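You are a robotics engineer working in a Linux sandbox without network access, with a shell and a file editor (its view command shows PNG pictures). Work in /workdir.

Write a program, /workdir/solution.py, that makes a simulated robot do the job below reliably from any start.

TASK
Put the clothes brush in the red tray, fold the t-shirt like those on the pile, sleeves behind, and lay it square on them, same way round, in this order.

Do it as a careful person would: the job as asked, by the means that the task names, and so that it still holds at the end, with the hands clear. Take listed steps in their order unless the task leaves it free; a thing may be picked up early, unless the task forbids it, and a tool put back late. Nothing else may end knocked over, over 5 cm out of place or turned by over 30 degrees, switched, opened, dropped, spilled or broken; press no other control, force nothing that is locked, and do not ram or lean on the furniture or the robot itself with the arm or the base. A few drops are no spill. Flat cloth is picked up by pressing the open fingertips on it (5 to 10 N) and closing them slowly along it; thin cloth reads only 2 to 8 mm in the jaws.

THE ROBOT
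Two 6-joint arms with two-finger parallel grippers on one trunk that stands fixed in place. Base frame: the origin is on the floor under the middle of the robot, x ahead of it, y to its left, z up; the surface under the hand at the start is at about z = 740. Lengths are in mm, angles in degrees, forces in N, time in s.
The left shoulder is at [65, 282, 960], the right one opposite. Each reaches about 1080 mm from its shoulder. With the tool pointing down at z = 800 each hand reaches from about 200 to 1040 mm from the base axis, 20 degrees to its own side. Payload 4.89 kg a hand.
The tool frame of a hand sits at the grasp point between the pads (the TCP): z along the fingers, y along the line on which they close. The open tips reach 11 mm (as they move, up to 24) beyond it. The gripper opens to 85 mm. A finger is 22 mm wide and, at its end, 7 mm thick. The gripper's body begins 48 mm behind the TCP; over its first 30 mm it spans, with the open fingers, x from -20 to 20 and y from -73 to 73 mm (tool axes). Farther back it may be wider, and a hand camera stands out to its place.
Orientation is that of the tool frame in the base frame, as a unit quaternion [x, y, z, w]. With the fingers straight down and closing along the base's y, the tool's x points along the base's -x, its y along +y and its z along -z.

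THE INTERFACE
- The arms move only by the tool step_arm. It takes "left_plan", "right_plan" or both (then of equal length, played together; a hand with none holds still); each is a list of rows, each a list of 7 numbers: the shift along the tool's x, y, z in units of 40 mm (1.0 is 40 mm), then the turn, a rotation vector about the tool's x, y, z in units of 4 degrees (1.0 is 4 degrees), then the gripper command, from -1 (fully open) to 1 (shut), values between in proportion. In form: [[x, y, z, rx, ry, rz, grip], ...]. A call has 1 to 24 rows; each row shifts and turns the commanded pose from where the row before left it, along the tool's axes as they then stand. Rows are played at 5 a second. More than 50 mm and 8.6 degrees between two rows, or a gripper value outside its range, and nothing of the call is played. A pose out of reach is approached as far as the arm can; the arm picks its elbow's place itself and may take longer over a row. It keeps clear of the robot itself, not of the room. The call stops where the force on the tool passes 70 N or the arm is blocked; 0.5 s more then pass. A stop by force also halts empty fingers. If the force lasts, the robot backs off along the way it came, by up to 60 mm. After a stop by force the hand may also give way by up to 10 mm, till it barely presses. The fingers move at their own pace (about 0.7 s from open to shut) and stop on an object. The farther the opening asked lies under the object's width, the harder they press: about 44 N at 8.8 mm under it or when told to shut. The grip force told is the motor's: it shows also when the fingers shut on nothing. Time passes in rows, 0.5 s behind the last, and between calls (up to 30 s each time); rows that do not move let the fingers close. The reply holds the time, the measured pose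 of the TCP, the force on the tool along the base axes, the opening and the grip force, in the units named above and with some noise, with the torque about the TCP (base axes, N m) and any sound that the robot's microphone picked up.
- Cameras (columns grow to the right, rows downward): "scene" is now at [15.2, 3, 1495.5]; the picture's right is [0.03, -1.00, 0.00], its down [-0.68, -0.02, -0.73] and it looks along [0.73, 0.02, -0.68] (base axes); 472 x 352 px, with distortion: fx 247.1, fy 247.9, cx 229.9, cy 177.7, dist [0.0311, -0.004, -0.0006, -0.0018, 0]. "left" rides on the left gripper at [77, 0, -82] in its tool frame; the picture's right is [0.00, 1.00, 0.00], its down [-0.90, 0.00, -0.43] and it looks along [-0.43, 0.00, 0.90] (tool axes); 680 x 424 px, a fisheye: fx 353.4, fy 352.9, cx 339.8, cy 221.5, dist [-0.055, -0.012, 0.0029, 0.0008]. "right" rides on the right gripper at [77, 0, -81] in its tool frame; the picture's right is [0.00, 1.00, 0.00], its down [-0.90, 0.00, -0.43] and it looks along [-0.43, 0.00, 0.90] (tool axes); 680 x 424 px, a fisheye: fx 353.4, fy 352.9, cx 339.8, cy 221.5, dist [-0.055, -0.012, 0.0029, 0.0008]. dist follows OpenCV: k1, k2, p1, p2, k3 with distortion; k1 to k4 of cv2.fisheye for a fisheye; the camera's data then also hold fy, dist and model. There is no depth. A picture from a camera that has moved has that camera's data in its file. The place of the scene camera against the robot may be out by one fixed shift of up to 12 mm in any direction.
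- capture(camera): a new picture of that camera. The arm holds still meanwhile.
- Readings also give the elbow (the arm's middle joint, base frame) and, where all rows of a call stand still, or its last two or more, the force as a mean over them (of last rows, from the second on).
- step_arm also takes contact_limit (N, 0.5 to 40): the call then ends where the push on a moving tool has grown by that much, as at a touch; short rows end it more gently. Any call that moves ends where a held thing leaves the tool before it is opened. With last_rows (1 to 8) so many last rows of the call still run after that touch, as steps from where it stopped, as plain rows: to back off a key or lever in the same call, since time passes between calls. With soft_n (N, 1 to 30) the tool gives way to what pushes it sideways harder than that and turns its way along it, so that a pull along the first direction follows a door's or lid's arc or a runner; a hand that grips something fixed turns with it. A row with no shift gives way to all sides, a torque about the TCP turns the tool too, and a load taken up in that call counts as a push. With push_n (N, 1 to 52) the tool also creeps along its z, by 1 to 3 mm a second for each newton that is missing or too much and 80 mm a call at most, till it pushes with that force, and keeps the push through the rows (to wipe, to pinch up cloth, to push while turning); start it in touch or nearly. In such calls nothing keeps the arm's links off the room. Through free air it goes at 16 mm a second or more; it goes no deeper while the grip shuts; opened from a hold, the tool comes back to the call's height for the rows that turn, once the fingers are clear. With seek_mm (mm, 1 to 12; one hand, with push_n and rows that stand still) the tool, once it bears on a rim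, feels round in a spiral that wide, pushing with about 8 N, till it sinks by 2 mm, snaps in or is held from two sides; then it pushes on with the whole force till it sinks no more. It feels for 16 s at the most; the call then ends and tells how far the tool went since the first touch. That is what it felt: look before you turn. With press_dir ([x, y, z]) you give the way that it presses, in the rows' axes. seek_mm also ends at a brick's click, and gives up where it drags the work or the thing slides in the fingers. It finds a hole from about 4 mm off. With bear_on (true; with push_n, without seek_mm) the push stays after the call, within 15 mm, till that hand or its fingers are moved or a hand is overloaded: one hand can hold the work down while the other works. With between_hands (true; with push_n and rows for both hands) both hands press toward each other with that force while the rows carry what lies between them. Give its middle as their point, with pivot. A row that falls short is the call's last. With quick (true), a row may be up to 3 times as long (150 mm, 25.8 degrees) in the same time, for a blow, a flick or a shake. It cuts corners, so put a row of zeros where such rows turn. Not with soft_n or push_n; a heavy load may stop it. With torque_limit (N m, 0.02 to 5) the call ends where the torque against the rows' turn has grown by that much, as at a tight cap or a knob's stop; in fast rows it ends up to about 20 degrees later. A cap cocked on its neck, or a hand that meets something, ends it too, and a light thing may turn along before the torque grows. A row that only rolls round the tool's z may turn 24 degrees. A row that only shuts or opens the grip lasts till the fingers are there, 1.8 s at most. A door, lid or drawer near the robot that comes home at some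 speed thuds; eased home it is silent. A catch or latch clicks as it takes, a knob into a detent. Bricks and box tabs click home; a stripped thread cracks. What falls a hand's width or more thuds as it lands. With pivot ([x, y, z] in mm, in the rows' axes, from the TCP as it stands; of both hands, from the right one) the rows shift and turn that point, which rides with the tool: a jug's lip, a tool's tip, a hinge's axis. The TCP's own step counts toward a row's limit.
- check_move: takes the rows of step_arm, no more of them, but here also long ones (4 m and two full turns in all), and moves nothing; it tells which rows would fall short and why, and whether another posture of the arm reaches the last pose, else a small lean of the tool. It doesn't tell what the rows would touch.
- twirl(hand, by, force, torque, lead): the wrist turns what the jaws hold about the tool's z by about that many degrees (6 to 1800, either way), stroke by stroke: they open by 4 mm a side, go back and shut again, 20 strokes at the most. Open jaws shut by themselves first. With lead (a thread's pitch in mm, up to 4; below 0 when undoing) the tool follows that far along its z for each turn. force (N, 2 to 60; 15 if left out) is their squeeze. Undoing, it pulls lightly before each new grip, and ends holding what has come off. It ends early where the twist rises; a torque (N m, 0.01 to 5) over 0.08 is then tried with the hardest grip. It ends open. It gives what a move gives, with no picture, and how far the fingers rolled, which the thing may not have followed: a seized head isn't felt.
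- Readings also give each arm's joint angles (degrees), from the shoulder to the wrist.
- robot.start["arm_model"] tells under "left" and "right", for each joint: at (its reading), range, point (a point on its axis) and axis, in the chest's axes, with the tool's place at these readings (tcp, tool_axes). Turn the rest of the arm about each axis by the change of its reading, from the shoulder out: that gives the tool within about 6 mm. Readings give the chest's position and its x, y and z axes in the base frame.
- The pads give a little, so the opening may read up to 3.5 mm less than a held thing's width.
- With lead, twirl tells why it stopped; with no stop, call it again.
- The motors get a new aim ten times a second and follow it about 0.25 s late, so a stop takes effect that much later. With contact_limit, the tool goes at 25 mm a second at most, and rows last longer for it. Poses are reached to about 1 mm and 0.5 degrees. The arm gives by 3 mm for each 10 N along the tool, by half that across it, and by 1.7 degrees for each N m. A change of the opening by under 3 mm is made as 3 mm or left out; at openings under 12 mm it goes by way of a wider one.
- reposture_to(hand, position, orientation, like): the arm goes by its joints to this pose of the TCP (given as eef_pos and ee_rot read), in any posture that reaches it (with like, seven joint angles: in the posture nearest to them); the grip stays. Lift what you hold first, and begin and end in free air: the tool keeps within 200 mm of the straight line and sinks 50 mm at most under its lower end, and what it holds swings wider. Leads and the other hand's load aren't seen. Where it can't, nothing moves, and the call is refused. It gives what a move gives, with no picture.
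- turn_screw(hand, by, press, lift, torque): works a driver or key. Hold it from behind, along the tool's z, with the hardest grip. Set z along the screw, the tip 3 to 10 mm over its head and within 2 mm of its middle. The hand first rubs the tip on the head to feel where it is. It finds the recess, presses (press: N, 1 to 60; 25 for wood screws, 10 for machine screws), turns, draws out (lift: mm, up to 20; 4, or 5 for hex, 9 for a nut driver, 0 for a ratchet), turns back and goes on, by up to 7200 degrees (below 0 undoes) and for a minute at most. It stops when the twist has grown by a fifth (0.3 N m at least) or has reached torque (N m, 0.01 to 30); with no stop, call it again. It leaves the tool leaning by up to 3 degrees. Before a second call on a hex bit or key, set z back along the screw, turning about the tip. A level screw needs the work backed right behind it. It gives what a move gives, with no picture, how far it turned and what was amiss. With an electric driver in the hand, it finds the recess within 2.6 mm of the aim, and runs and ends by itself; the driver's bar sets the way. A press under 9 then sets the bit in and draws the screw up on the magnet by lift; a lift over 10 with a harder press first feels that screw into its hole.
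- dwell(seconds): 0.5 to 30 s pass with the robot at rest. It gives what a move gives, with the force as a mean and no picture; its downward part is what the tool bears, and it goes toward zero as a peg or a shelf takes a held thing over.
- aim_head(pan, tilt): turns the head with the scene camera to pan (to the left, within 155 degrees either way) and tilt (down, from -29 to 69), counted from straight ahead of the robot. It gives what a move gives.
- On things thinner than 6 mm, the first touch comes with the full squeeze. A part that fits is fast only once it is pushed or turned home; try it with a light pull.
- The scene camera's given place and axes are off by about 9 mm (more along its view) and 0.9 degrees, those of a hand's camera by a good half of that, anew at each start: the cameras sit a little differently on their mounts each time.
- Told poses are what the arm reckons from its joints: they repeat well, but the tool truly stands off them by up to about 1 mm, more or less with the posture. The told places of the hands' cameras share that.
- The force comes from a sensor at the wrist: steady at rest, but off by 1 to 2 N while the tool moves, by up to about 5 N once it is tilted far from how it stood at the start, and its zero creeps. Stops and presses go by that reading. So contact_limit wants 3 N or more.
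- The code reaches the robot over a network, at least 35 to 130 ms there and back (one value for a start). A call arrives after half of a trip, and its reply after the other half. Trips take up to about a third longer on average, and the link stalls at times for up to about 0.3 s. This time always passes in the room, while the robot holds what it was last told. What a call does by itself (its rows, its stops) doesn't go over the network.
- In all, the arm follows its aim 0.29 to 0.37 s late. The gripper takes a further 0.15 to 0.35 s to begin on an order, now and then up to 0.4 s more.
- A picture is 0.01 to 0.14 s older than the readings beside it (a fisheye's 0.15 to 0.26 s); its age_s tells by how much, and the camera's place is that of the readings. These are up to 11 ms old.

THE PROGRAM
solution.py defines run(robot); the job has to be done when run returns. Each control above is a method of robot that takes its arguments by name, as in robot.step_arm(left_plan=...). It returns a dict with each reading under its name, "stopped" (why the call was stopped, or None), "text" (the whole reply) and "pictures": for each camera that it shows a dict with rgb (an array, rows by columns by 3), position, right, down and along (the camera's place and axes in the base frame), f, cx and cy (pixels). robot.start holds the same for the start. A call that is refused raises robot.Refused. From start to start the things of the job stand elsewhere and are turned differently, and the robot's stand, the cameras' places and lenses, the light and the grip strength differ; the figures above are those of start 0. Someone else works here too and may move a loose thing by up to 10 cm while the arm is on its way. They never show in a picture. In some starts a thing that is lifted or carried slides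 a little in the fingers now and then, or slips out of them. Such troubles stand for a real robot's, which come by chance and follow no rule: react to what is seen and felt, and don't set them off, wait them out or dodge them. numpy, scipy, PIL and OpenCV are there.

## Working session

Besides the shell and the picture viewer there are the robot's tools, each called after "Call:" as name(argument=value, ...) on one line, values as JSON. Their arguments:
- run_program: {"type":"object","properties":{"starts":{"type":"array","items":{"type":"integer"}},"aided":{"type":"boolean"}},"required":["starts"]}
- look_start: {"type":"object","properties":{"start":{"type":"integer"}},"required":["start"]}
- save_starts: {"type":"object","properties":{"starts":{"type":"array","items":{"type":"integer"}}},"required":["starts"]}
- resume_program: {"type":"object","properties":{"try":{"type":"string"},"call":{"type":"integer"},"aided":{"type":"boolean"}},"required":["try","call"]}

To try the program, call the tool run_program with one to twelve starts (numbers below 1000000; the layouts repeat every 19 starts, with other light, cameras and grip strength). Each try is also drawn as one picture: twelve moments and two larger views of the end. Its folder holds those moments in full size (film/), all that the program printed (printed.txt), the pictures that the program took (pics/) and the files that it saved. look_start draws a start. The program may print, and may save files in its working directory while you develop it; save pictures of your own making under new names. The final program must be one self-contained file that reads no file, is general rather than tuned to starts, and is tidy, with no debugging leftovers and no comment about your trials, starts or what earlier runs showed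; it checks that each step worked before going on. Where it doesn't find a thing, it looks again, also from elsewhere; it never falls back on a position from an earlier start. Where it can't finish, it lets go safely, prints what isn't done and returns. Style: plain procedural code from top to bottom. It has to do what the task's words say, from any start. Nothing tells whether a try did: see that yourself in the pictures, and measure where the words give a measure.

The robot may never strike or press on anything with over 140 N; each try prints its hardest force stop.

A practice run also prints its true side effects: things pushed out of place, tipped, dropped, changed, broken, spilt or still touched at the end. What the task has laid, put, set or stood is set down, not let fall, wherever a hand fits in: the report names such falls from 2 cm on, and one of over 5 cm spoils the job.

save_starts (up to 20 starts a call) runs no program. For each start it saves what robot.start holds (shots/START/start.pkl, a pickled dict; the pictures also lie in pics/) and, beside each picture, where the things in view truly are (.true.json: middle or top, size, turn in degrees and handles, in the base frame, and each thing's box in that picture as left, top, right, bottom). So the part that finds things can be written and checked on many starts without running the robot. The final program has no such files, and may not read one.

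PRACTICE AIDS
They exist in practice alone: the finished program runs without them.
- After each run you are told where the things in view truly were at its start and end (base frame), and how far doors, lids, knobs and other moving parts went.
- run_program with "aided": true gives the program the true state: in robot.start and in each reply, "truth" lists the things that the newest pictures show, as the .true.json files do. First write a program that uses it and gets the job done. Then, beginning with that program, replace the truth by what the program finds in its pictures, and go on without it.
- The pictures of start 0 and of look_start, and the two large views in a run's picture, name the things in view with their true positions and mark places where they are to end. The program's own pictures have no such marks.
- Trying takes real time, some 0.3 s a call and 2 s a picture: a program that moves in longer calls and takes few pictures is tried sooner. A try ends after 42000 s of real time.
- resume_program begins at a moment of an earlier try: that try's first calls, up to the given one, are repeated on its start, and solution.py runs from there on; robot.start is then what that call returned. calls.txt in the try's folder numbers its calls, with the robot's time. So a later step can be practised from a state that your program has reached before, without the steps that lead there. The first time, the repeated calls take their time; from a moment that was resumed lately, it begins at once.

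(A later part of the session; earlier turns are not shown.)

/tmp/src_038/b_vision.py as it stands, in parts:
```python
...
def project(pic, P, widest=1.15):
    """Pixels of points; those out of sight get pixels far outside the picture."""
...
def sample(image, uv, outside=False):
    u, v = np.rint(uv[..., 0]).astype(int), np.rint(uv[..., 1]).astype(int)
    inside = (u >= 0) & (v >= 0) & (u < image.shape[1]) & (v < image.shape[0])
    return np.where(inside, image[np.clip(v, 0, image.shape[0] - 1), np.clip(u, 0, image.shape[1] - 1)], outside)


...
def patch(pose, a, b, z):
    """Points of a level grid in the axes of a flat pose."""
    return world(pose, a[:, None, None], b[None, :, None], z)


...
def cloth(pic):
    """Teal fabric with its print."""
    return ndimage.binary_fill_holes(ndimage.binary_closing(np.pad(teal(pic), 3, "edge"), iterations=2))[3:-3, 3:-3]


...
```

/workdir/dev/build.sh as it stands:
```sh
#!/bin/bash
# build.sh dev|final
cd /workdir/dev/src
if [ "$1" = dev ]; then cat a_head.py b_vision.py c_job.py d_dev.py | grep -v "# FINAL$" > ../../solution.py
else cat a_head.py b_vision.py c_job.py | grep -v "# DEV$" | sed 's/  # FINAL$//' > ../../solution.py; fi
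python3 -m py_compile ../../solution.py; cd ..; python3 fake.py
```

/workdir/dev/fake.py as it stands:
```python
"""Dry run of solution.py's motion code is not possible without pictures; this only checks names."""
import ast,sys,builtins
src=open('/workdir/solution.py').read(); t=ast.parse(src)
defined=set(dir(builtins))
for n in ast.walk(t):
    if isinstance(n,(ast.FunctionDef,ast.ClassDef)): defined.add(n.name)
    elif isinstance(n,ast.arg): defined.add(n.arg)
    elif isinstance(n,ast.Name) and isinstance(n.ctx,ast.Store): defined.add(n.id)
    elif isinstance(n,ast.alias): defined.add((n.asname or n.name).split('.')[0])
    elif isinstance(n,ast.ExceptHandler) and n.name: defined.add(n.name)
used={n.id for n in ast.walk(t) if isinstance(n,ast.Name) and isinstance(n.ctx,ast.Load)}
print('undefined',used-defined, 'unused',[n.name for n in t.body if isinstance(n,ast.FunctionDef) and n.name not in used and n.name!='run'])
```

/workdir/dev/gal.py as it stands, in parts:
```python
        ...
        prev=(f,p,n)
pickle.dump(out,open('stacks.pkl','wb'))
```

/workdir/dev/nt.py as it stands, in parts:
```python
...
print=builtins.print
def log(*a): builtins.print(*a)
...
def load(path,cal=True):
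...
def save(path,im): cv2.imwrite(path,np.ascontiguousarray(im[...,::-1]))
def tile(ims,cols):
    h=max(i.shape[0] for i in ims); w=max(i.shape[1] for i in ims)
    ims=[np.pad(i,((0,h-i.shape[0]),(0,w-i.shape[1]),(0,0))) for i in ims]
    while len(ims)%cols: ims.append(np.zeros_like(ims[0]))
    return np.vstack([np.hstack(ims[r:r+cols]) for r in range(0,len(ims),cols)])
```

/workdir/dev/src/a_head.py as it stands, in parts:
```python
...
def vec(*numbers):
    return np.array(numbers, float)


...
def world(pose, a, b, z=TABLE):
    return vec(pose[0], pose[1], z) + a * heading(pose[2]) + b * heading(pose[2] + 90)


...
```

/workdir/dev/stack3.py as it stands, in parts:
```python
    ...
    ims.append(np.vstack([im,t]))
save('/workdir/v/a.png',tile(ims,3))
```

View /workdir/runs/041_start207/film.png

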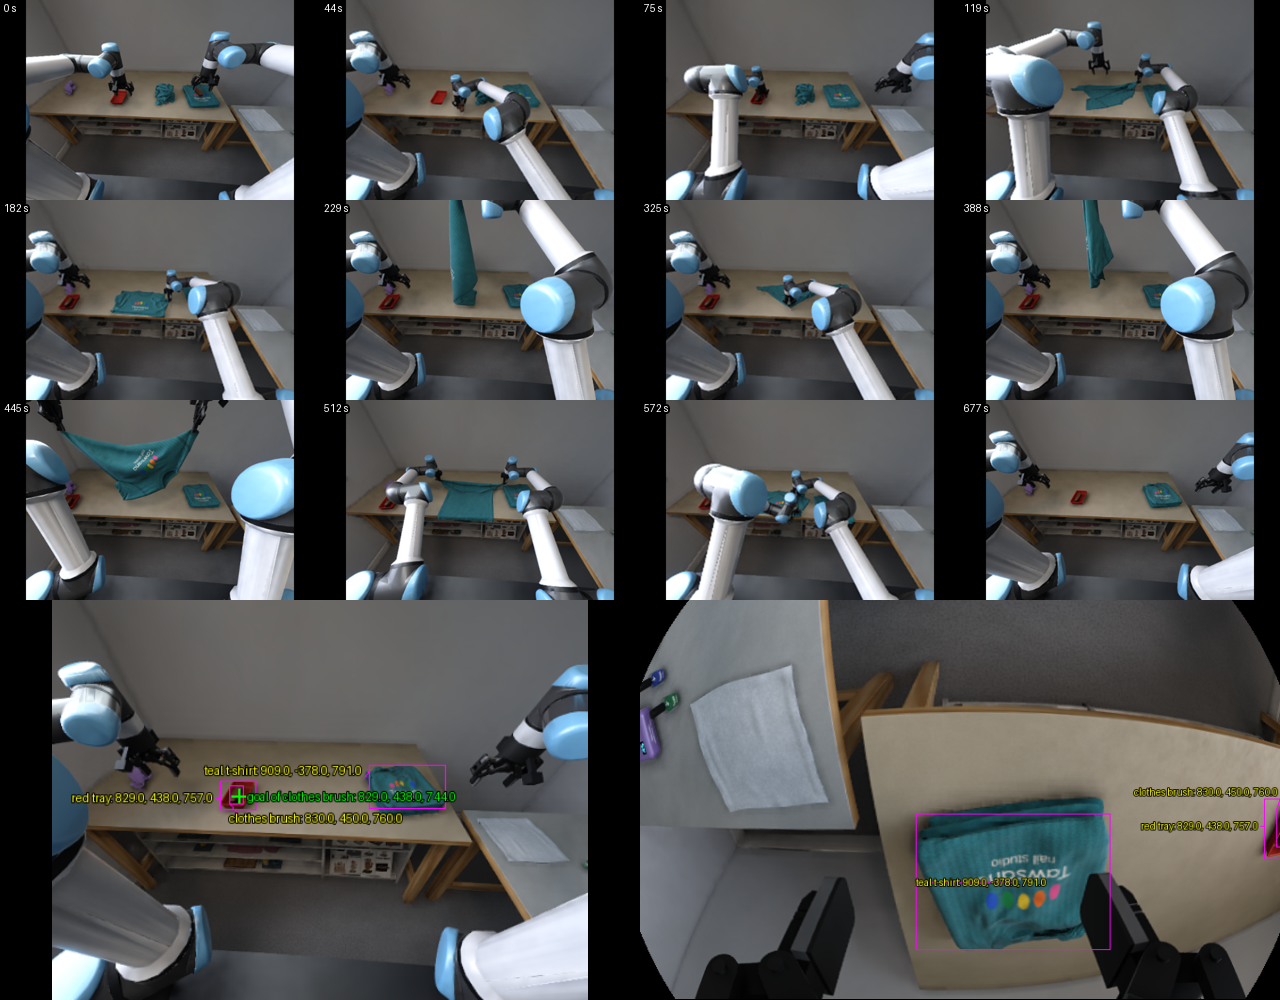

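```bash
cd /workdir/dev; cat > gal2.py <<'EOF'
import sys,pickle
from nt import *
out=pickle.load(open('stacks.pkl','rb'))
ims=[]
for r,n,f,pose,chest in out:
    pic=load(f)
    mm=1.25
    A,B=np.meshgrid(np.arange(225,20,-mm),np.arange(165,-165,-mm),indexing='ij')
    uv=project(pic,world(chest,A[...,None],B[...,None],793)).astype(np.float32)
    im=cv2.remap(pic['rgb'],uv[...,0],uv[...,1],cv2.INTER_CUBIC).astype(np.float32)
    im=np.clip(im*150/np.median(im[70:,60:200,1]),0,255).astype(np.uint8)
    cv2.putText(im,f'{r[1:3]}_{r[9:]} {n}',(3,12),0,0.45,(255,0,0),1)
    ims.append(im)
save('/workdir/v/a.png',tile(ims,6))
EOF
python3 gal2.py
```

```text
(no output)
```

View /workdir/v/a.png

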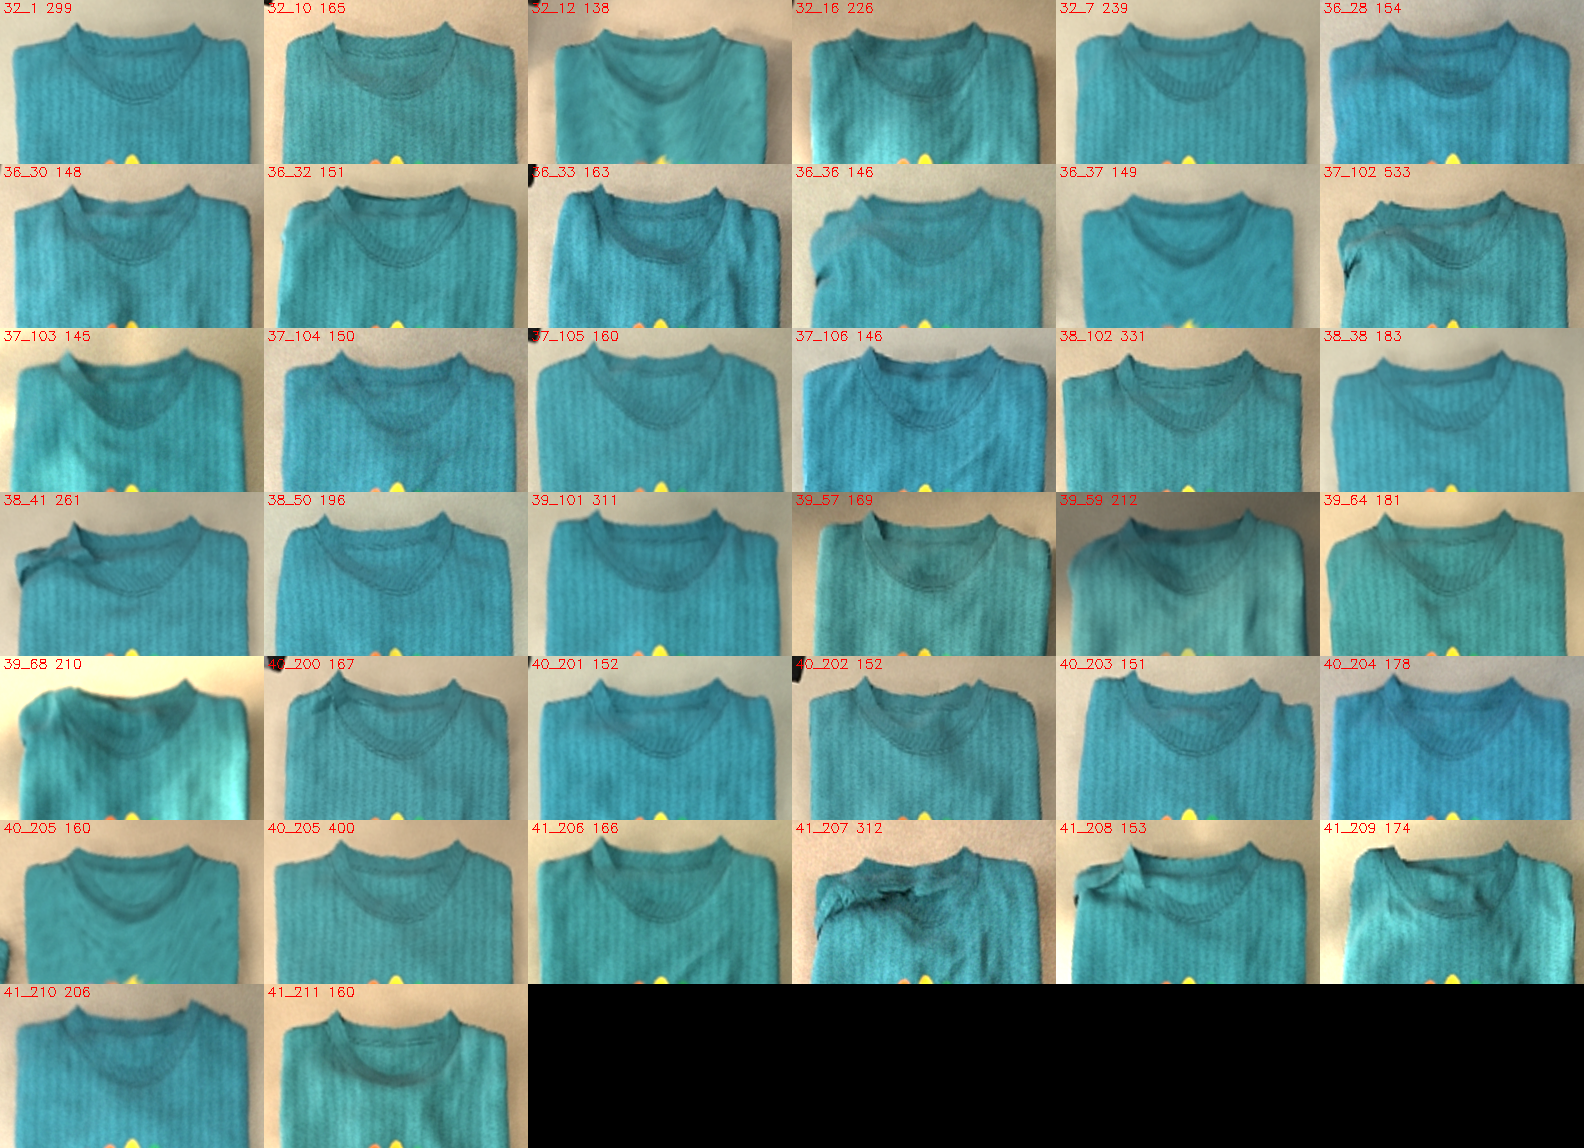

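```bash
cd /workdir/dev; cat > gal3.py <<'EOF'
import sys,pickle
from nt import *
out=pickle.load(open('stacks.pkl','rb'))
ims=[]
want=sys.argv[1:]
for r,n,f,pose,chest in out:
    if r not in want: continue
    fs=[g for g in sorted(glob.glob(f'/workdir/runs/{r}/pics/*_scene.png')) if int(os.path.basename(g)[:3])<n][-2:]
    a,b=load(fs[0]),load(fs[1])
    c=project(a,vec(750,-50,1080)).astype(int); x0=max(c[0]-75,0); y0=max(c[1]-100,0)
    im1=cv2.resize(a['rgb'][y0:y0+190,x0:x0+150],None,fx=2,fy=2,interpolation=cv2.INTER_CUBIC)
    c=project(b,vec(*pose[:2],790)).astype(int)
    im2=cv2.resize(b['rgb'][c[1]-45:c[1]+50,c[0]-55:c[0]+55],None,fx=4,fy=4,interpolation=cv2.INTER_CUBIC)
    im=np.clip(np.hstack([im1,im2])*1.3,0,255).astype(np.uint8)
    cv2.putText(im,f'{r}',(3,12),0,0.45,(255,0,0),1); ims.append(im)
save('/workdir/v/a.png',tile(ims,2))
EOF
python3 gal3.py 036_start36 038_start41 039_start68 039_start59 039_start64 039_start101; for r in 036_start36 038_start41 039_start68 039_start59 039_start64 039_start101 039_start57 038_start50 038_start38; do echo == $r; grep -A24 "STEP fetch_pile" ../runs/$r/log.txt | grep "pinch\|taut\|truth" | cut -c1-210 | tail -5; grep "half: chest" ../runs/$r/log.txt | tail -1;  done
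```

```text
== 036_start36
  pinch {'left': (array([644.,  76., 740.]), -3), 'right': (array([880.,  63., 740.]), -3)}
[pinched] clock 196.4 | l [639.0, 75.9, 770.4] F [0.0, -0.9, 7.8] o 6.8 | r [878.1, 62.4, 769.1] F [-1.1, -1.5, 7.6] o 5.6 
[taut 243] clock 200.5 | l [594.8, -20.6, 1349.4] F [1.7, -1.5, 0.6] o 6.4 | r [831.3, -75.5, 1343.4] F [-1.6, -0.9, -1.3] o 5.2 stopped in row 3 (right hand): the force on the tool changed by as much as was as
  truth line H1 H2 S1 S2 [[880, -105, 942], [882, -81, 1253], [772, -68, 1148], [781, -13, 839]] neck [899, -69, 1197] open 0.08 top 1345.0 corners [[875, -117, 945], [922, -66, 1275], [586, 13, 956], [582, -73
  truth unpressed H1 H2 S1 S2 [[856, -207, 781], [859, -292, 781], [746, -208, 798], [771, -293, 780]] neck [877, -236, 781] open 0.28 top 823.0 corners [[567, -407, 800], [878, -383, 795], [828, -96, 786], [54
  half: chest [126.  -1.] 0.8 skew -0.7 length 348.0 extent [-145. -297.] [201. 281.]
== 038_start41
  pinch {'left': (array([641.,  76., 740.]), -4), 'right': (array([887.,  59., 740.]), -4)}
[pinched] clock 430.6 | l [636.0, 75.2, 770.1] F [0.2, -1.1, 7.6] o 6.4 | r [885.0, 61.1, 769.6] F [0.1, 1.7, 7.1] o 6.4 
[taut 257] clock 435.0 | l [590.4, -19.2, 1348.8] F [2.0, -1.1, -0.2] o 6.4 | r [840.2, -79.4, 1341.5] F [-2.1, 0.2, -0.6] o 5.9 stopped in row 5 (left hand): the force on the tool changed by as much as was ask
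  truth line H1 H2 S1 S2 [[868, -85, 937], [873, -85, 1244], [771, -72, 1140], [785, -22, 848]] neck [914, -72, 1203] open 0.07 top 1346.0 corners [[929, -73, 1134], [936, -67, 1127], [581, 16, 955], [570, -64,
  truth unpressed H1 H2 S1 S2 [[849, -210, 781], [832, -292, 781], [766, -173, 789], [752, -275, 780]] neck [879, -259, 781] open 0.28 top 823.0 corners [[825, -397, 787], [877, -116, 813], [596, -44, 795], [52
  half: chest [135.  -3.] 0.2 skew 2.0 length 361.0 extent [-158. -281.] [201. 300.]
== 039_start68
  pinch {'left': (array([644.,  89., 740.]), -4), 'right': (array([887.,  74., 740.]), -4)}
[pinched] clock 312.8 | l [638.6, 89.7, 769.0] F [1.5, 1.2, 8.3] o 6.3 | r [883.2, 74.8, 770.5] F [-1.0, 1.1, 7.7] o 7.5 
[taut 254] clock 317.2 | l [592.4, -24.8, 1348.4] F [2.2, 0.3, 0.1] o 6.3 | r [841.3, -74.6, 1340.1] F [-1.6, 2.1, -0.9] o 6.9 stopped in row 5 (right hand): the force on the tool changed by as much as was aske
  truth line H1 H2 S1 S2 [[869, -70, 943], [879, -73, 1217], [781, -77, 1137], [761, -31, 835]] neck [913, -53, 1183] open 0.07 top 1340.0 corners [[892, -85, 1328], [937, -46, 1260], [578, 15, 970], [582, -82,
  truth unpressed H1 H2 S1 S2 [[847, -187, 781], [840, -261, 781], [756, -201, 793], [756, -310, 780]] neck [873, -221, 781] open 0.27 top 821.0 corners [[586, -428, 795], [896, -365, 792], [832, -94, 797], [53
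  half: chest [133.  11.] 0.4 skew 0.1 length 356.0 extent [-154. -297.] [203. 278.]
== 039_start59
  pinch {'left': (array([650.,  73., 740.]), -3), 'right': (array([886.,  62., 740.]), -3)}
[pinched] clock 332.4 | l [645.4, 71.3, 769.5] F [0.5, -1.4, 7.9] o 7.2 | r [883.8, 62.6, 769.6] F [1.5, 2.1, 6.9] o 7.2 
[taut 245] clock 336.8 | l [595.7, -25.6, 1346.9] F [2.7, -0.2, -0.7] o 7.2 | r [836.6, -72.0, 1341.7] F [-1.7, 0.8, -1.6] o 7.2 stopped in row 4 (left hand): the force on the tool changed by as much as was ask
  truth line H1 H2 S1 S2 [[900, -73, 936], [890, -78, 1240], [759, -66, 1138], [802, -41, 842]] neck [912, -55, 1207] open 0.07 top 1342.0 corners [[899, -84, 1317], [932, -47, 1132], [603, 15, 950], [578, -76,
  truth unpressed H1 H2 S1 S2 [[878, -189, 781], [853, -278, 781], [754, -179, 789], [787, -277, 780]] neck [892, -247, 781] open 0.28 top 817.0 corners [[876, -370, 783], [878, -91, 781], [580, -80, 803], [549
  half: chest [131.  -3.] 1.3 skew 0.6 length 349.0 extent [-148. -286.] [202. 294.]
== 039_start64
  pinch {'left': (array([644.,  71., 740.]), -4), 'right': (array([883.,  55., 740.]), -4)}
[pinched] clock 241.0 | l [639.1, 70.5, 770.4] F [0.2, 1.7, 9.6] o 5.7 | r [879.9, 55.4, 769.3] F [0.0, -0.6, 7.5] o 7.3 
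[taut 245] clock 245.3 | l [597.1, -23.9, 1347.6] F [2.6, -0.4, -1.3] o 5.1 | r [837.0, -75.7, 1341.9] F [-2.0, 1.0, 0.6] o 6.8 stopped in row 4 (left hand): the force on the tool changed by as much as was aske
  truth line H1 H2 S1 S2 [[887, -84, 926], [881, -78, 1260], [775, -67, 1140], [804, -32, 847]] neck [918, -69, 1210] open 0.07 top 1347.0 corners [[935, -73, 1140], [942, -67, 1133], [601, 16, 942], [593, -75,
  truth unpressed H1 H2 S1 S2 [[854, -206, 781], [845, -310, 787], [750, -210, 804], [782, -293, 780]] neck [892, -249, 781] open 0.28 top 827.0 corners [[582, -423, 793], [886, -396, 792], [859, -109, 793], [5
  half: chest [131.  -8.] 0.2 skew 1.7 length 354.0 extent [-152. -301.] [206. 292.]
== 039_start101
  pinch {'left': (array([641.,  72., 740.]), -3), 'right': (array([897.,  58., 740.]), -3)}
[pinched] clock 520.7 | l [635.2, 71.1, 768.8] F [-0.4, -1.7, 9.3] o 4.8 | r [893.0, 58.3, 769.5] F [0.6, 0.5, 5.9] o 6.8 
[taut 266] clock 525.2 | l [587.2, -22.2, 1348.8] F [2.0, -1.3, 0.8] o 4.8 | r [848.0, -76.5, 1342.6] F [-0.3, -1.2, 2.0] o 6.5 stopped in row 4 (right hand): the force on the tool changed by as much as was ask
  truth line H1 H2 S1 S2 [[856, -118, 935], [878, -77, 1271], [785, -71, 1152], [796, -12, 840]] neck [924, -67, 1196] open 0.09 top 1345.0 corners [[870, -114, 956], [942, -57, 1121], [604, 9, 960], [569, -50,
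  truth unpressed H1 H2 S1 S2 [[843, -234, 781], [833, -308, 782], [770, -182, 797], [763, -239, 780]] neck [902, -243, 781] open 0.3 top 815.0 corners [[847, -388, 788], [911, -119, 797], [587, -56, 791], [528
  half: chest [142.  -5.] 0.9 skew -0.9 length 367.0 extent [-166. -283.] [202. 307.]
== 039_start57
  pinch {'left': (array([632.,  78., 740.]), -3), 'right': (array([888.,  65., 740.]), -3)}
[pinched] clock 227.8 | l [628.1, 77.4, 768.3] F [0.1, 0.0, 7.6] o 5.5 | r [884.1, 66.3, 770.8] F [-1.1, 0.7, 7.0] o 6.7 
[taut 263] clock 231.9 | l [587.1, -20.7, 1348.9] F [1.6, -0.4, 0.1] o 4.8 | r [844.2, -74.4, 1342.2] F [-3.9, -0.5, 2.2] o 6.5 stopped in row 4 (left hand): the force on the tool changed by as much as was aske
  truth line H1 H2 S1 S2 [[891, -86, 937], [883, -77, 1256], [793, -82, 1147], [803, -27, 836]] neck [924, -70, 1194] open 0.07 top 1344.0 corners [[942, -66, 1272], [943, -60, 1118], [605, 5, 949], [584, -66, 
  truth unpressed H1 H2 S1 S2 [[864, -231, 781], [853, -302, 781], [783, -191, 790], [772, -284, 780]] neck [904, -244, 781] open 0.29 top 822.0 corners [[868, -394, 785], [899, -104, 789], [571, -91, 798], [54
  half: chest [133.   1.] 1.1 skew -2.4 length 365.0 extent [-160. -298.] [205. 307.]
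== 038_start50
  pinch {'left': (array([644.,  68., 740.]), -3), 'right': (array([898.,  56., 740.]), -3)}
[pinched] clock 287.6 | l [639.6, 67.5, 769.7] F [0.9, -0.8, 8.0] o 8.1 | r [894.3, 57.1, 770.3] F [-0.6, 0.5, 7.1] o 6.8 
[taut 266] clock 291.7 | l [587.4, -21.0, 1348.6] F [2.2, 0.0, -0.9] o 7.5 | r [847.0, -78.4, 1343.0] F [-2.5, -0.2, -0.4] o 6.4 stopped in row 4 (left hand): the force on the tool changed by as much as was ask
  truth line H1 H2 S1 S2 [[850, -110, 932], [859, -76, 1258], [787, -72, 1148], [783, -9, 840]] neck [917, -76, 1190] open 0.08 top 1343.0 corners [[925, -84, 1119], [937, -68, 1267], [582, 21, 948], [571, -52,
  truth unpressed H1 H2 S1 S2 [[834, -259, 781], [842, -322, 785], [755, -234, 802], [777, -310, 780]] neck [893, -240, 781] open 0.3 top 819.0 corners [[586, -464, 794], [902, -394, 780], [860, -129, 803], [52
  half: chest [143.  -8.] 1.3 skew -0.4 length 366.0 extent [-161. -290.] [206. 278.]
== 038_start38
  pinch {'left': (array([640.,  68., 740.]), -4), 'right': (array([880.,  50., 740.]), -4)}
[pinched] clock 251.9 | l [634.4, 67.6, 769.9] F [2.8, -0.7, 8.3] o 6.3 | r [878.1, 51.1, 769.7] F [-0.5, -1.0, 7.0] o 4.5 
[taut 248] clock 256.7 | l [596.4, -21.5, 1348.6] F [3.4, -0.1, 0.1] o 6.3 | r [838.0, -77.6, 1341.6] F [-0.9, 0.7, -1.6] o 3.9 stopped in row 4 (right hand): the force on the tool changed by as much as was ask
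  truth line H1 H2 S1 S2 [[892, -76, 927], [890, -81, 1256], [774, -62, 1141], [809, -11, 844]] neck [913, -61, 1208] open 0.07 top 1350.0 corners [[939, -66, 1133], [939, -66, 1133], [598, 15, 937], [580, -48,
  truth unpressed H1 H2 S1 S2 [[855, -258, 781], [839, -307, 781], [759, -202, 799], [785, -271, 780]] neck [890, -260, 781] open 0.28 top 824.0 corners [[858, -404, 788], [891, -126, 797], [583, -103, 805], [5
  half: chest [139.  -6.] -0.8 skew 1.5 length 375.0 extent [-174. -282.] [205. 286.]
```

View /workdir/v/a.png

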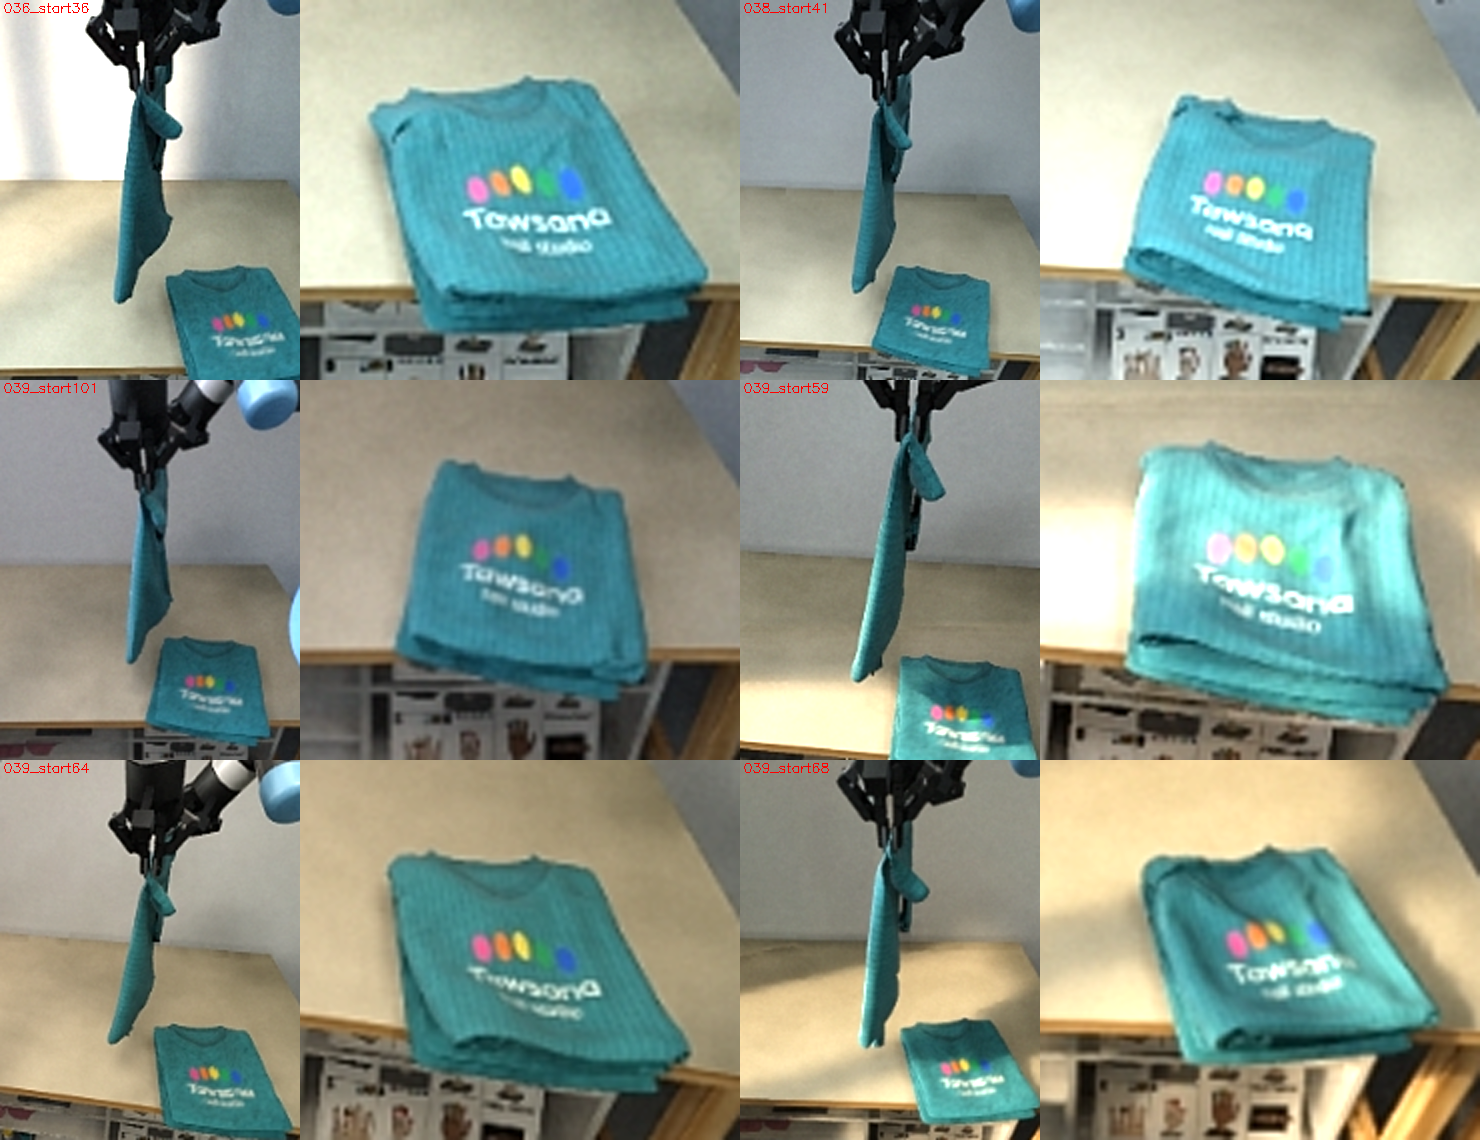

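```bash
cd /workdir/dev; grep -l "neat on the pile\|on top of the pile" ../runs/*/log.txt ../runs/*/printed.txt 2>/dev/null; grep -h -c "not seen: shirt" ../runs/03*/log.txt | tr '\n' ' '; echo; cat xr.py; cat exp.sh; ls state; cat > gal4.py <<'EOF'
import sys,pickle
from nt import *
out=pickle.load(open('stacks.pkl','rb'))
ims=[];rows=[]
for r,n,f,pose,chest in out:
    pic=load(f)
    a,b=np.arange(225,20,-1.5),np.arange(165,-165,-1.5)
    uv=project(pic,patch(chest,a,b,793))
    m=ndimage.binary_erosion(sample(cloth(pic),uv),iterations=4,border_value=1)&(a[:,None]>35)
    L=np.log(sample(pic['hsv'][2],uv,0.0)+0.02)
    g=lambda s:ndimage.gaussian_filter(L*m,s)/(ndimage.gaussian_filter(1.0*m,s)+1e-6)
    D=(g(1.7)-g(8))*m
    rows.append((round(float(np.sqrt((D[m]**2).mean())),3),[int(2.25*(D<-t).sum()) for t in (0.08,0.12,0.16,0.22)],r,n))
    im=np.repeat(np.clip(128+D*500,0,255).astype(np.uint8)[...,None],3,2); im[D<-0.12]=(255,0,0)
    cv2.putText(im,f'{r[1:3]}_{r[9:]} {n}',(3,12),0,0.45,(255,255,0),1)
    ims.append(im)
save('/workdir/v/a.png',tile(ims,7))
for x in sorted(rows,key=lambda x:-x[1][1]): print(x)
EOF
python3 gal4.py
```

```text
../runs/038_start38/log.txt
../runs/038_start38/printed.txt
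0 0 0 0 0 0 0 0 0 0 0 0 0 0 0 0 0 0 0 0 0 0 0 0 0 7 0 0 0 0 0 0 0 0 0 0 

def resume(robot):
    S.update(robot=robot, reply=robot.start, grip={h: OPEN for h in HANDS},
             mount={"right": vec(1.8, -4.4, 3.1, 0.2, -0.1, -0.1), "left": vec(-0.3, -4.6, 5.2, 0.3, 0.3, 0.2)},
             pile=vec(731.3, -246.7, -5), pile_home=vec(917.5, -326.4, -4.9))
    return {"left": vec(643, 72, 740), "right": vec(879, 55, 740)}

def side_views():
    p = S["pile"]
    go({"left": (world(p, 0, 400, 1000), tool(p[2] - 90, 45), OPEN), "right": (world(p, 0, -200, 1100), tool(p[2] + 60, 30), OPEN)},
       {"left": (world(p, 0, 260, 880), tool(p[2] - 90, 50), OPEN), "right": (world(p, 0, -260, 880), tool(p[2] + 90, 50), OPEN)}, wait(2))
    look("left"); look("right"); tr("side")
    go({h: (pos(h) + 150 * Z,) for h in HANDS})
#!/bin/bash
cd /workdir/dev; ./build.sh dev >/dev/null; cat $1 >> ../solution.py; python3 -m py_compile ../solution.py; python3 fake.py
014_start0_first_hold.pkl
014_start0_survey.pkl
014_start0_take_diagonal.pkl
014_start0_take_hem.pkl
014_start0_take_shoulder.pkl
014_start0_take_sleeves.pkl
014_start16_fetch_pile.pkl
014_start16_first_hold.pkl
014_start16_fold_sides.pkl
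014_start16_lay_on_pile.pkl
014_start16_measure_strip.pkl
014_start16_survey.pkl
014_start16_take_diagonal.pkl
014_start16_take_hem.pkl
014_start16_take_shoulder.pkl
014_start16_take_sleeves.pkl
014_start3_fetch_pile.pkl
014_start3_first_hold.pkl
014_start3_fold_sides.pkl
014_start3_lay_on_pile.pkl
014_start3_measure_strip.pkl
014_start3_survey.pkl
014_start3_take_diagonal.pkl
014_start3_take_hem.pkl
014_start3_take_shoulder.pkl
014_start3_take_sleeves.pkl
014_start5_first_hold.pkl
014_start5_survey.pkl
014_start5_take_diagonal.pkl
014_start5_take_hem.pkl
014_start5_take_shoulder.pkl
014_start5_take_sleeves.pkl
014_start7_first_hold.pkl
014_start7_survey.pkl
014_start7_take_diagonal.pkl
014_start7_take_hem.pkl
014_start7_take_sleeves.pkl
014_start9_first_hold.pkl
014_start9_survey.pkl
014_start9_take_diagonal.pkl
014_start9_take_hem.pkl
014_start9_take_sleeves.pkl
016_start10_survey.pkl
016_start10_take_fold_line.pkl
016_start10_take_side.pkl
016_start1_survey.pkl
016_start1_take_fold_line.pkl
016_start1_take_side.pkl
016_start2_survey.pkl
016_start2_take_fold_line.pkl
016_start2_take_side.pkl
016_start4_check_stack.pkl
016_start4_fetch_pile.pkl
016_start4_fold_sides.pkl
016_start4_lay_on_pile.pkl
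016_start4_measure_strip.pkl
016_start4_return_pile.pkl
016_start4_return_tray.pkl
016_start4_survey.pkl
016_start4_take_fold_line.pkl
016_start4_take_side.pkl
016_start6_survey.pkl
016_start6_take_fold_line.pkl
016_start6_take_side.pkl
016_start8_check_stack.pkl
016_start8_fetch_pile.pkl
016_start8_fold_sides.pkl
016_start8_lay_on_pile.pkl
016_start8_measure_strip.pkl
016_start8_return_pile.pkl
016_start8_return_tray.pkl
016_start8_survey.pkl
016_start8_take_fold_line.pkl
016_start8_take_side.pkl
021_start2_lay_flat.pkl
021_start2_survey.pkl
021_start2_take_sleeves.pkl
021_start3_lay_flat.pkl
021_start3_survey.pkl
021_start3_take_sleeves.pkl
021_start4_lay_flat.pkl
021_start4_survey.pkl
021_start4_take_sleeves.pkl
021_start5_survey.pkl
021_start6_lay_flat.pkl
021_start6_survey.pkl
021_start6_take_sleeves.pkl
021_start8_lay_flat.pkl
021_start8_survey.pkl
021_start8_take_sleeves.pkl
022_start2_0_lay_flat.pkl
022_start2_0_survey.pkl
022_start2_0_take_cross_fold.pkl
022_start2_0_take_sleeves.pkl
022_start3_0_check_stack.pkl
022_start3_0_fetch_pile.pkl
022_start3_0_fold_across.pkl
022_start3_0_fold_sides.pkl
022_start3_0_lay_flat.pkl
022_start3_0_measure_half.pkl
022_start3_0_return_pile.pkl
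022_start3_0_return_tray.pkl
022_start3_0_survey.pkl
022_start3_0_take_cross_fold.pkl
022_start3_0_take_fold_line.pkl
022_start3_0_take_sleeves.pkl
022_start4_0_fold_across.pkl
022_start4_0_lay_flat.pkl
022_start4_0_survey.pkl
022_start4_0_take_cross_fold.pkl
022_start4_0_take_sleeves.pkl
022_start4_1_lay_flat.pkl
022_start4_1_take_cross_fold.pkl
022_start4_1_take_sleeves.pkl
022_start5_0_lay_flat.pkl
022_start5_0_survey.pkl
022_start5_0_take_cross_fold.pkl
022_start5_0_take_sleeves.pkl
022_start6_0_lay_flat.pkl
022_start6_0_survey.pkl
022_start6_0_take_cross_fold.pkl
022_start6_0_take_sleeves.pkl
022_start8_0_lay_flat.pkl
022_start8_0_survey.pkl
022_start8_0_take_cross_fold.pkl
022_start8_0_take_sleeves.pkl
024_start2_0_fold_across.pkl
024_start2_0_lay_flat.pkl
024_start2_0_measure_half.pkl
024_start2_0_take_cross_fold.pkl
025_start8_0_fold_across.pkl
025_start8_0_lay_flat.pkl
025_start8_0_measure_half.pkl
025_start8_0_take_cross_fold.pkl
026_start8_0_check_stack.pkl
026_start8_0_fetch_pile.pkl
026_start8_0_fold_across.pkl
026_start8_0_fold_sides.pkl
026_start8_0_lay_flat.pkl
026_start8_0_measure_half.pkl
026_start8_0_take_cross_fold.pkl
026_start8_0_take_fold_line.pkl
(0.081, [4083, 2268, 1390, 785], '041_start207', 312)
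(0.06, [3388, 1518, 733, 105], '036_start33', 163)
(0.06, [3422, 1431, 713, 216], '041_start209', 174)
(0.061, [2360, 1253, 776, 441], '041_start208', 153)
(0.049, [2682, 1145, 436, 51], '039_start59', 212)
(0.052, [2457, 731, 119, 0], '041_start211', 160)
(0.04, [1165, 571, 236, 54], '038_start41', 261)
(0.047, [1919, 531, 72, 0], '032_start16', 226)
(0.041, [1332, 524, 247, 81], '037_start106', 146)
(0.04, [1361, 468, 83, 0], '036_start30', 148)
(0.047, [1431, 398, 191, 141], '039_start57', 169)
(0.041, [1498, 387, 198, 27], '041_start206', 166)
(0.046, [1514, 378, 150, 103], '037_start102', 533)
(0.048, [1968, 378, 38, 6], '039_start68', 210)
(0.042, [1248, 339, 85, 22], '037_start103', 145)
(0.038, [1372, 310, 0, 0], '032_start12', 138)
(0.035, [1446, 254, 0, 0], '040_start205', 160)
(0.035, [1379, 249, 0, 0], '036_start37', 149)
(0.037, [920, 195, 22, 0], '040_start202', 152)
(0.038, [1048, 182, 20, 0], '036_start32', 151)
(0.035, [792, 177, 36, 0], '040_start200', 167)
(0.033, [771, 175, 42, 0], '038_start102', 331)
(0.034, [549, 117, 69, 24], '036_start36', 146)
(0.04, [1298, 108, 6, 0], '036_start28', 154)
(0.032, [603, 92, 0, 0], '040_start204', 178)
(0.032, [641, 69, 9, 0], '040_start203', 151)
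(0.028, [211, 63, 33, 6], '032_start10', 165)
(0.031, [461, 47, 0, 0], '039_start64', 181)
(0.03, [387, 42, 0, 0], '039_start101', 311)
(0.029, [445, 40, 0, 0], '041_start210', 206)
(0.032, [632, 27, 0, 0], '037_start104', 150)
(0.026, [301, 22, 0, 0], '038_start38', 183)
(0.027, [243, 13, 0, 0], '037_start105', 160)
(0.031, [429, 2, 0, 0], '040_start201', 152)
(0.025, [51, 0, 0, 0], '032_start1', 299)
(0.027, [247, 0, 0, 0], '032_start7', 239)
(0.027, [198, 0, 0, 0], '038_start50', 196)
(0.027, [198, 0, 0, 0], '040_start205', 400)
```

View /workdir/v/a.png

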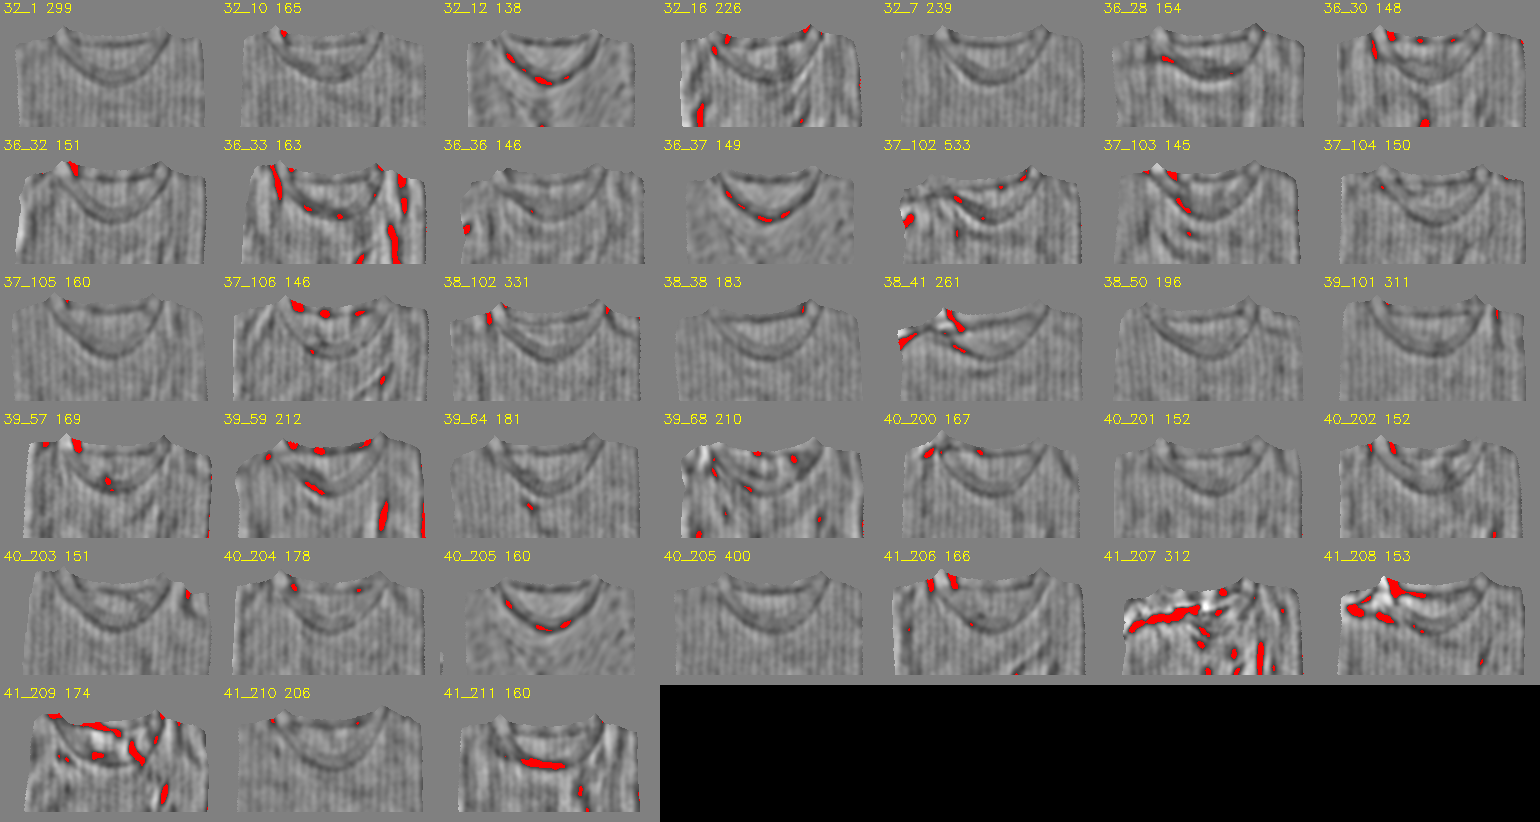

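```bash
cd /workdir/dev; cat ../runs/038_start38/printed.txt; grep -A60 "neat on the pile" ../runs/038_start38/log.txt | cut -c1-190 | grep -v "rows" | head -50; sed -n '262,285p' ../runs/041_start207/calls.txt; sed -n '116,136p' ../runs/041_start208/calls.txt; cat x4.py | head -40
```

```text
Looking for the brush again: the brush isn't in the hand.
The shirt isn't done yet: the shirt isn't neat on the pile (2 mm off centre, -5 degrees askew, edges up to 6 mm out).
The shirt isn't done yet: the cross fold is off (375 mm long, 2 degrees askew, hem -3 mm out).
Giving up: dev limit.
Not done: the shirt isn't neatly folded on the pile.
>> The shirt isn't done yet: the shirt isn't neat on the pile (2 mm off centre, -5 degrees askew, edges up to 6 mm out).
[TROUBLE] clock 303.2 | l [560.6, 520.1, 1080.7] F [0.8, 0.2, 0.7] o 85.2 | r [622.5, -244.2, 1170.1] F [1.2, 0.5, 0.0] o 85.2 
  truth trouble H1 H2 S1 S2 [[856, -258, 781], [839, -307, 781], [759, -202, 795], [785, -271, 780]] neck [890, -258, 781] open 0.28 top 815.0 corners [[858, -401, 781], [892, -125, 792], [5
  not seen: shirt right (780, 0)
  not seen: shirt left (850, 400.0)
  not seen: shirt right (850, -400.0)
  not seen: shirt left (850, 50.0)
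  not seen: shirt right (850, -50.0)
  not seen: shirt left (850, 700.0)
  not seen: shirt right (850, -700.0)
  pinch {'right': (array([ 732., -245.,  798.]), 15)}
[pinched] clock 351.4 | l [559.4, 520.2, 1080.0] F [0.8, 0.1, 0.7] o 85.2 | r [732.2, -245.3, 812.9] F [1.2, 0.9, 6.5] o 3.3 
  pile [ 732.6 -246.    -4.2] [([739.0, -246.0, 769.0], -3.0), ([734.0, -240.0, 750.0], -6.0)]
  pile [ 918.4 -371.9   -3.3] [([924.0, -372.0, 769.0], -2.0), ([919.0, -365.0, 750.0], -5.0)]
STEP take_sleeves clock 370.9 real 2870
  truth tip H1 H2 S1 S2 [[775, 111, 742], [822, 88, 742], [855, 182, 741], [818, 136, 753]] neck [882, 169, 805] open 0.12 top 874.0 corners [[785, 46, 744], [931, -34, 746], [932, 209, 744]
  pinch {'right': (array([795., 119., 740.]), -14)}
[pinched] clock 382.8 | l [559.8, 520.7, 1079.8] F [0.8, 0.4, 0.8] o 85.2 | r [793.9, 121.3, 781.5] F [-0.6, 1.4, 7.1] o 7.5 
  truth hang 736 H1 H2 S1 S2 [[760, 61, 996], [812, 52, 936], [702, 259, 1184], [765, 156, 1329]] neck [727, 120, 1442] open 0.09 top 1581.0 corners [[778, 26, 965], [862, 129, 958], [741, 2
  truth tip H1 H2 S1 S2 [[703, -69, 745], [763, -13, 742], [624, -239, 750], [795, -402, 799]] neck [753, -527, 788] open 0.34 top 879.0 corners [[756, -646, 863], [833, 72, 747], [700, 26, 
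  pinch {'left': (array([808.,  42., 740.]), -104)}
[pinched] clock 399.7 | l [809.5, 41.7, 766.3] F [1.0, 0.8, 7.4] o 3.3 | r [756.2, -631.4, 886.2] F [0.4, 1.1, 0.2] o 2.4 
  truth diagonal 686 423 -29 H1 H2 S1 S2 [[681, 392, 1073], [670, 501, 1309], [587, 151, 1040], [705, -67, 1121]] neck [663, -76, 1237] open 0.21 top 1373.0 corners [[676, -147, 1348], [679,
  truth laid right H1 H2 S1 S2 [[776, 387, 742], [977, 513, 800], [716, 163, 747], [883, -59, 741]] neck [910, -63, 766] open 0.46 top 865.0 corners [[881, -70, 744], [1024, -143, 757], [100
  match [698.5  299.   -29.12  -0.05] rms 3.0
  truth tip H1 H2 S1 S2 [[776, 387, 742], [1000, 524, 741], [716, 163, 747], [883, -59, 741]] neck [910, -63, 766] open 0.47 top 799.0 corners [[881, -70, 744], [1024, -143, 757], [1014, 565
  pinch {'right': (array([729., 297., 740.]), -35)}
262 588.3 s step_arm
263 591.5 s step_arm
264 595.5 s step_arm
265 601.1 s step_arm
266 602.7 s step_arm
267 608.1 s step_arm
268 613.5 s step_arm
269 618.9 s step_arm
270 624.2 s step_arm
271 626.3 s step_arm
272 626.4 s capture
273 628.8 s step_arm
274 632.0 s step_arm
275 634.9 s step_arm
276 637.6 s step_arm
277 640.6 s step_arm
278 642.0 s step_arm
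279 644.9 s step_arm
280 648.3 s step_arm
281 649.6 s step_arm
282 651.4 s step_arm
283 651.5 s capture
284 653.1 s step_arm
285 655.1 s step_arm
116 216.6 s step_arm
117 222.1 s step_arm
118 223.6 s step_arm
119 228.9 s step_arm
120 234.3 s step_arm
121 239.7 s step_arm
122 245.0 s step_arm
123 246.7 s step_arm
124 246.8 s capture
125 248.2 s step_arm
126 251.4 s step_arm
127 254.3 s step_arm
128 257.2 s step_arm
129 260.3 s step_arm
130 261.6 s step_arm
131 264.5 s step_arm
132 267.6 s step_arm
133 269.2 s step_arm
134 270.7 s step_arm
135 270.8 s capture
136 272.3 s step_arm

real_fold_till_neat = fold_till_neat


def fold_till_neat():
    go(rest("left") | {"right": hover("right", vec(800, 0), 0, 330)})
    look("right")
    if [t for t in S["truth"] if t["name"] == "teal t-shirt"][0]["centre"][0] > 870:
        try:
            take_tip("right", 0)
            take_tail()
            lay_from_both()
            go(*lay_down(*HANDS), rest("left"))
            go({"right": hover("right", vec(750, 90), 0, 330), "mm": 130}, wait())
            take_tip("right", 0)
            h = "right"
            go({h: carry(h, 700, 200, 1150)}, {h: carry(h, 680, 100, 1570)}, {h: (), "rows": 3}, {h: carry(h, 700, 100, 1480)}, {h: carry(h, 1000, 60, 1100)}, {h: carry(h, 1020, 40, 860)})
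            go(*lay_down(h), rest(h))
        except Trouble as t:
            print("prelude:", t)
            start_over()
    real_fold_till_neat()
```

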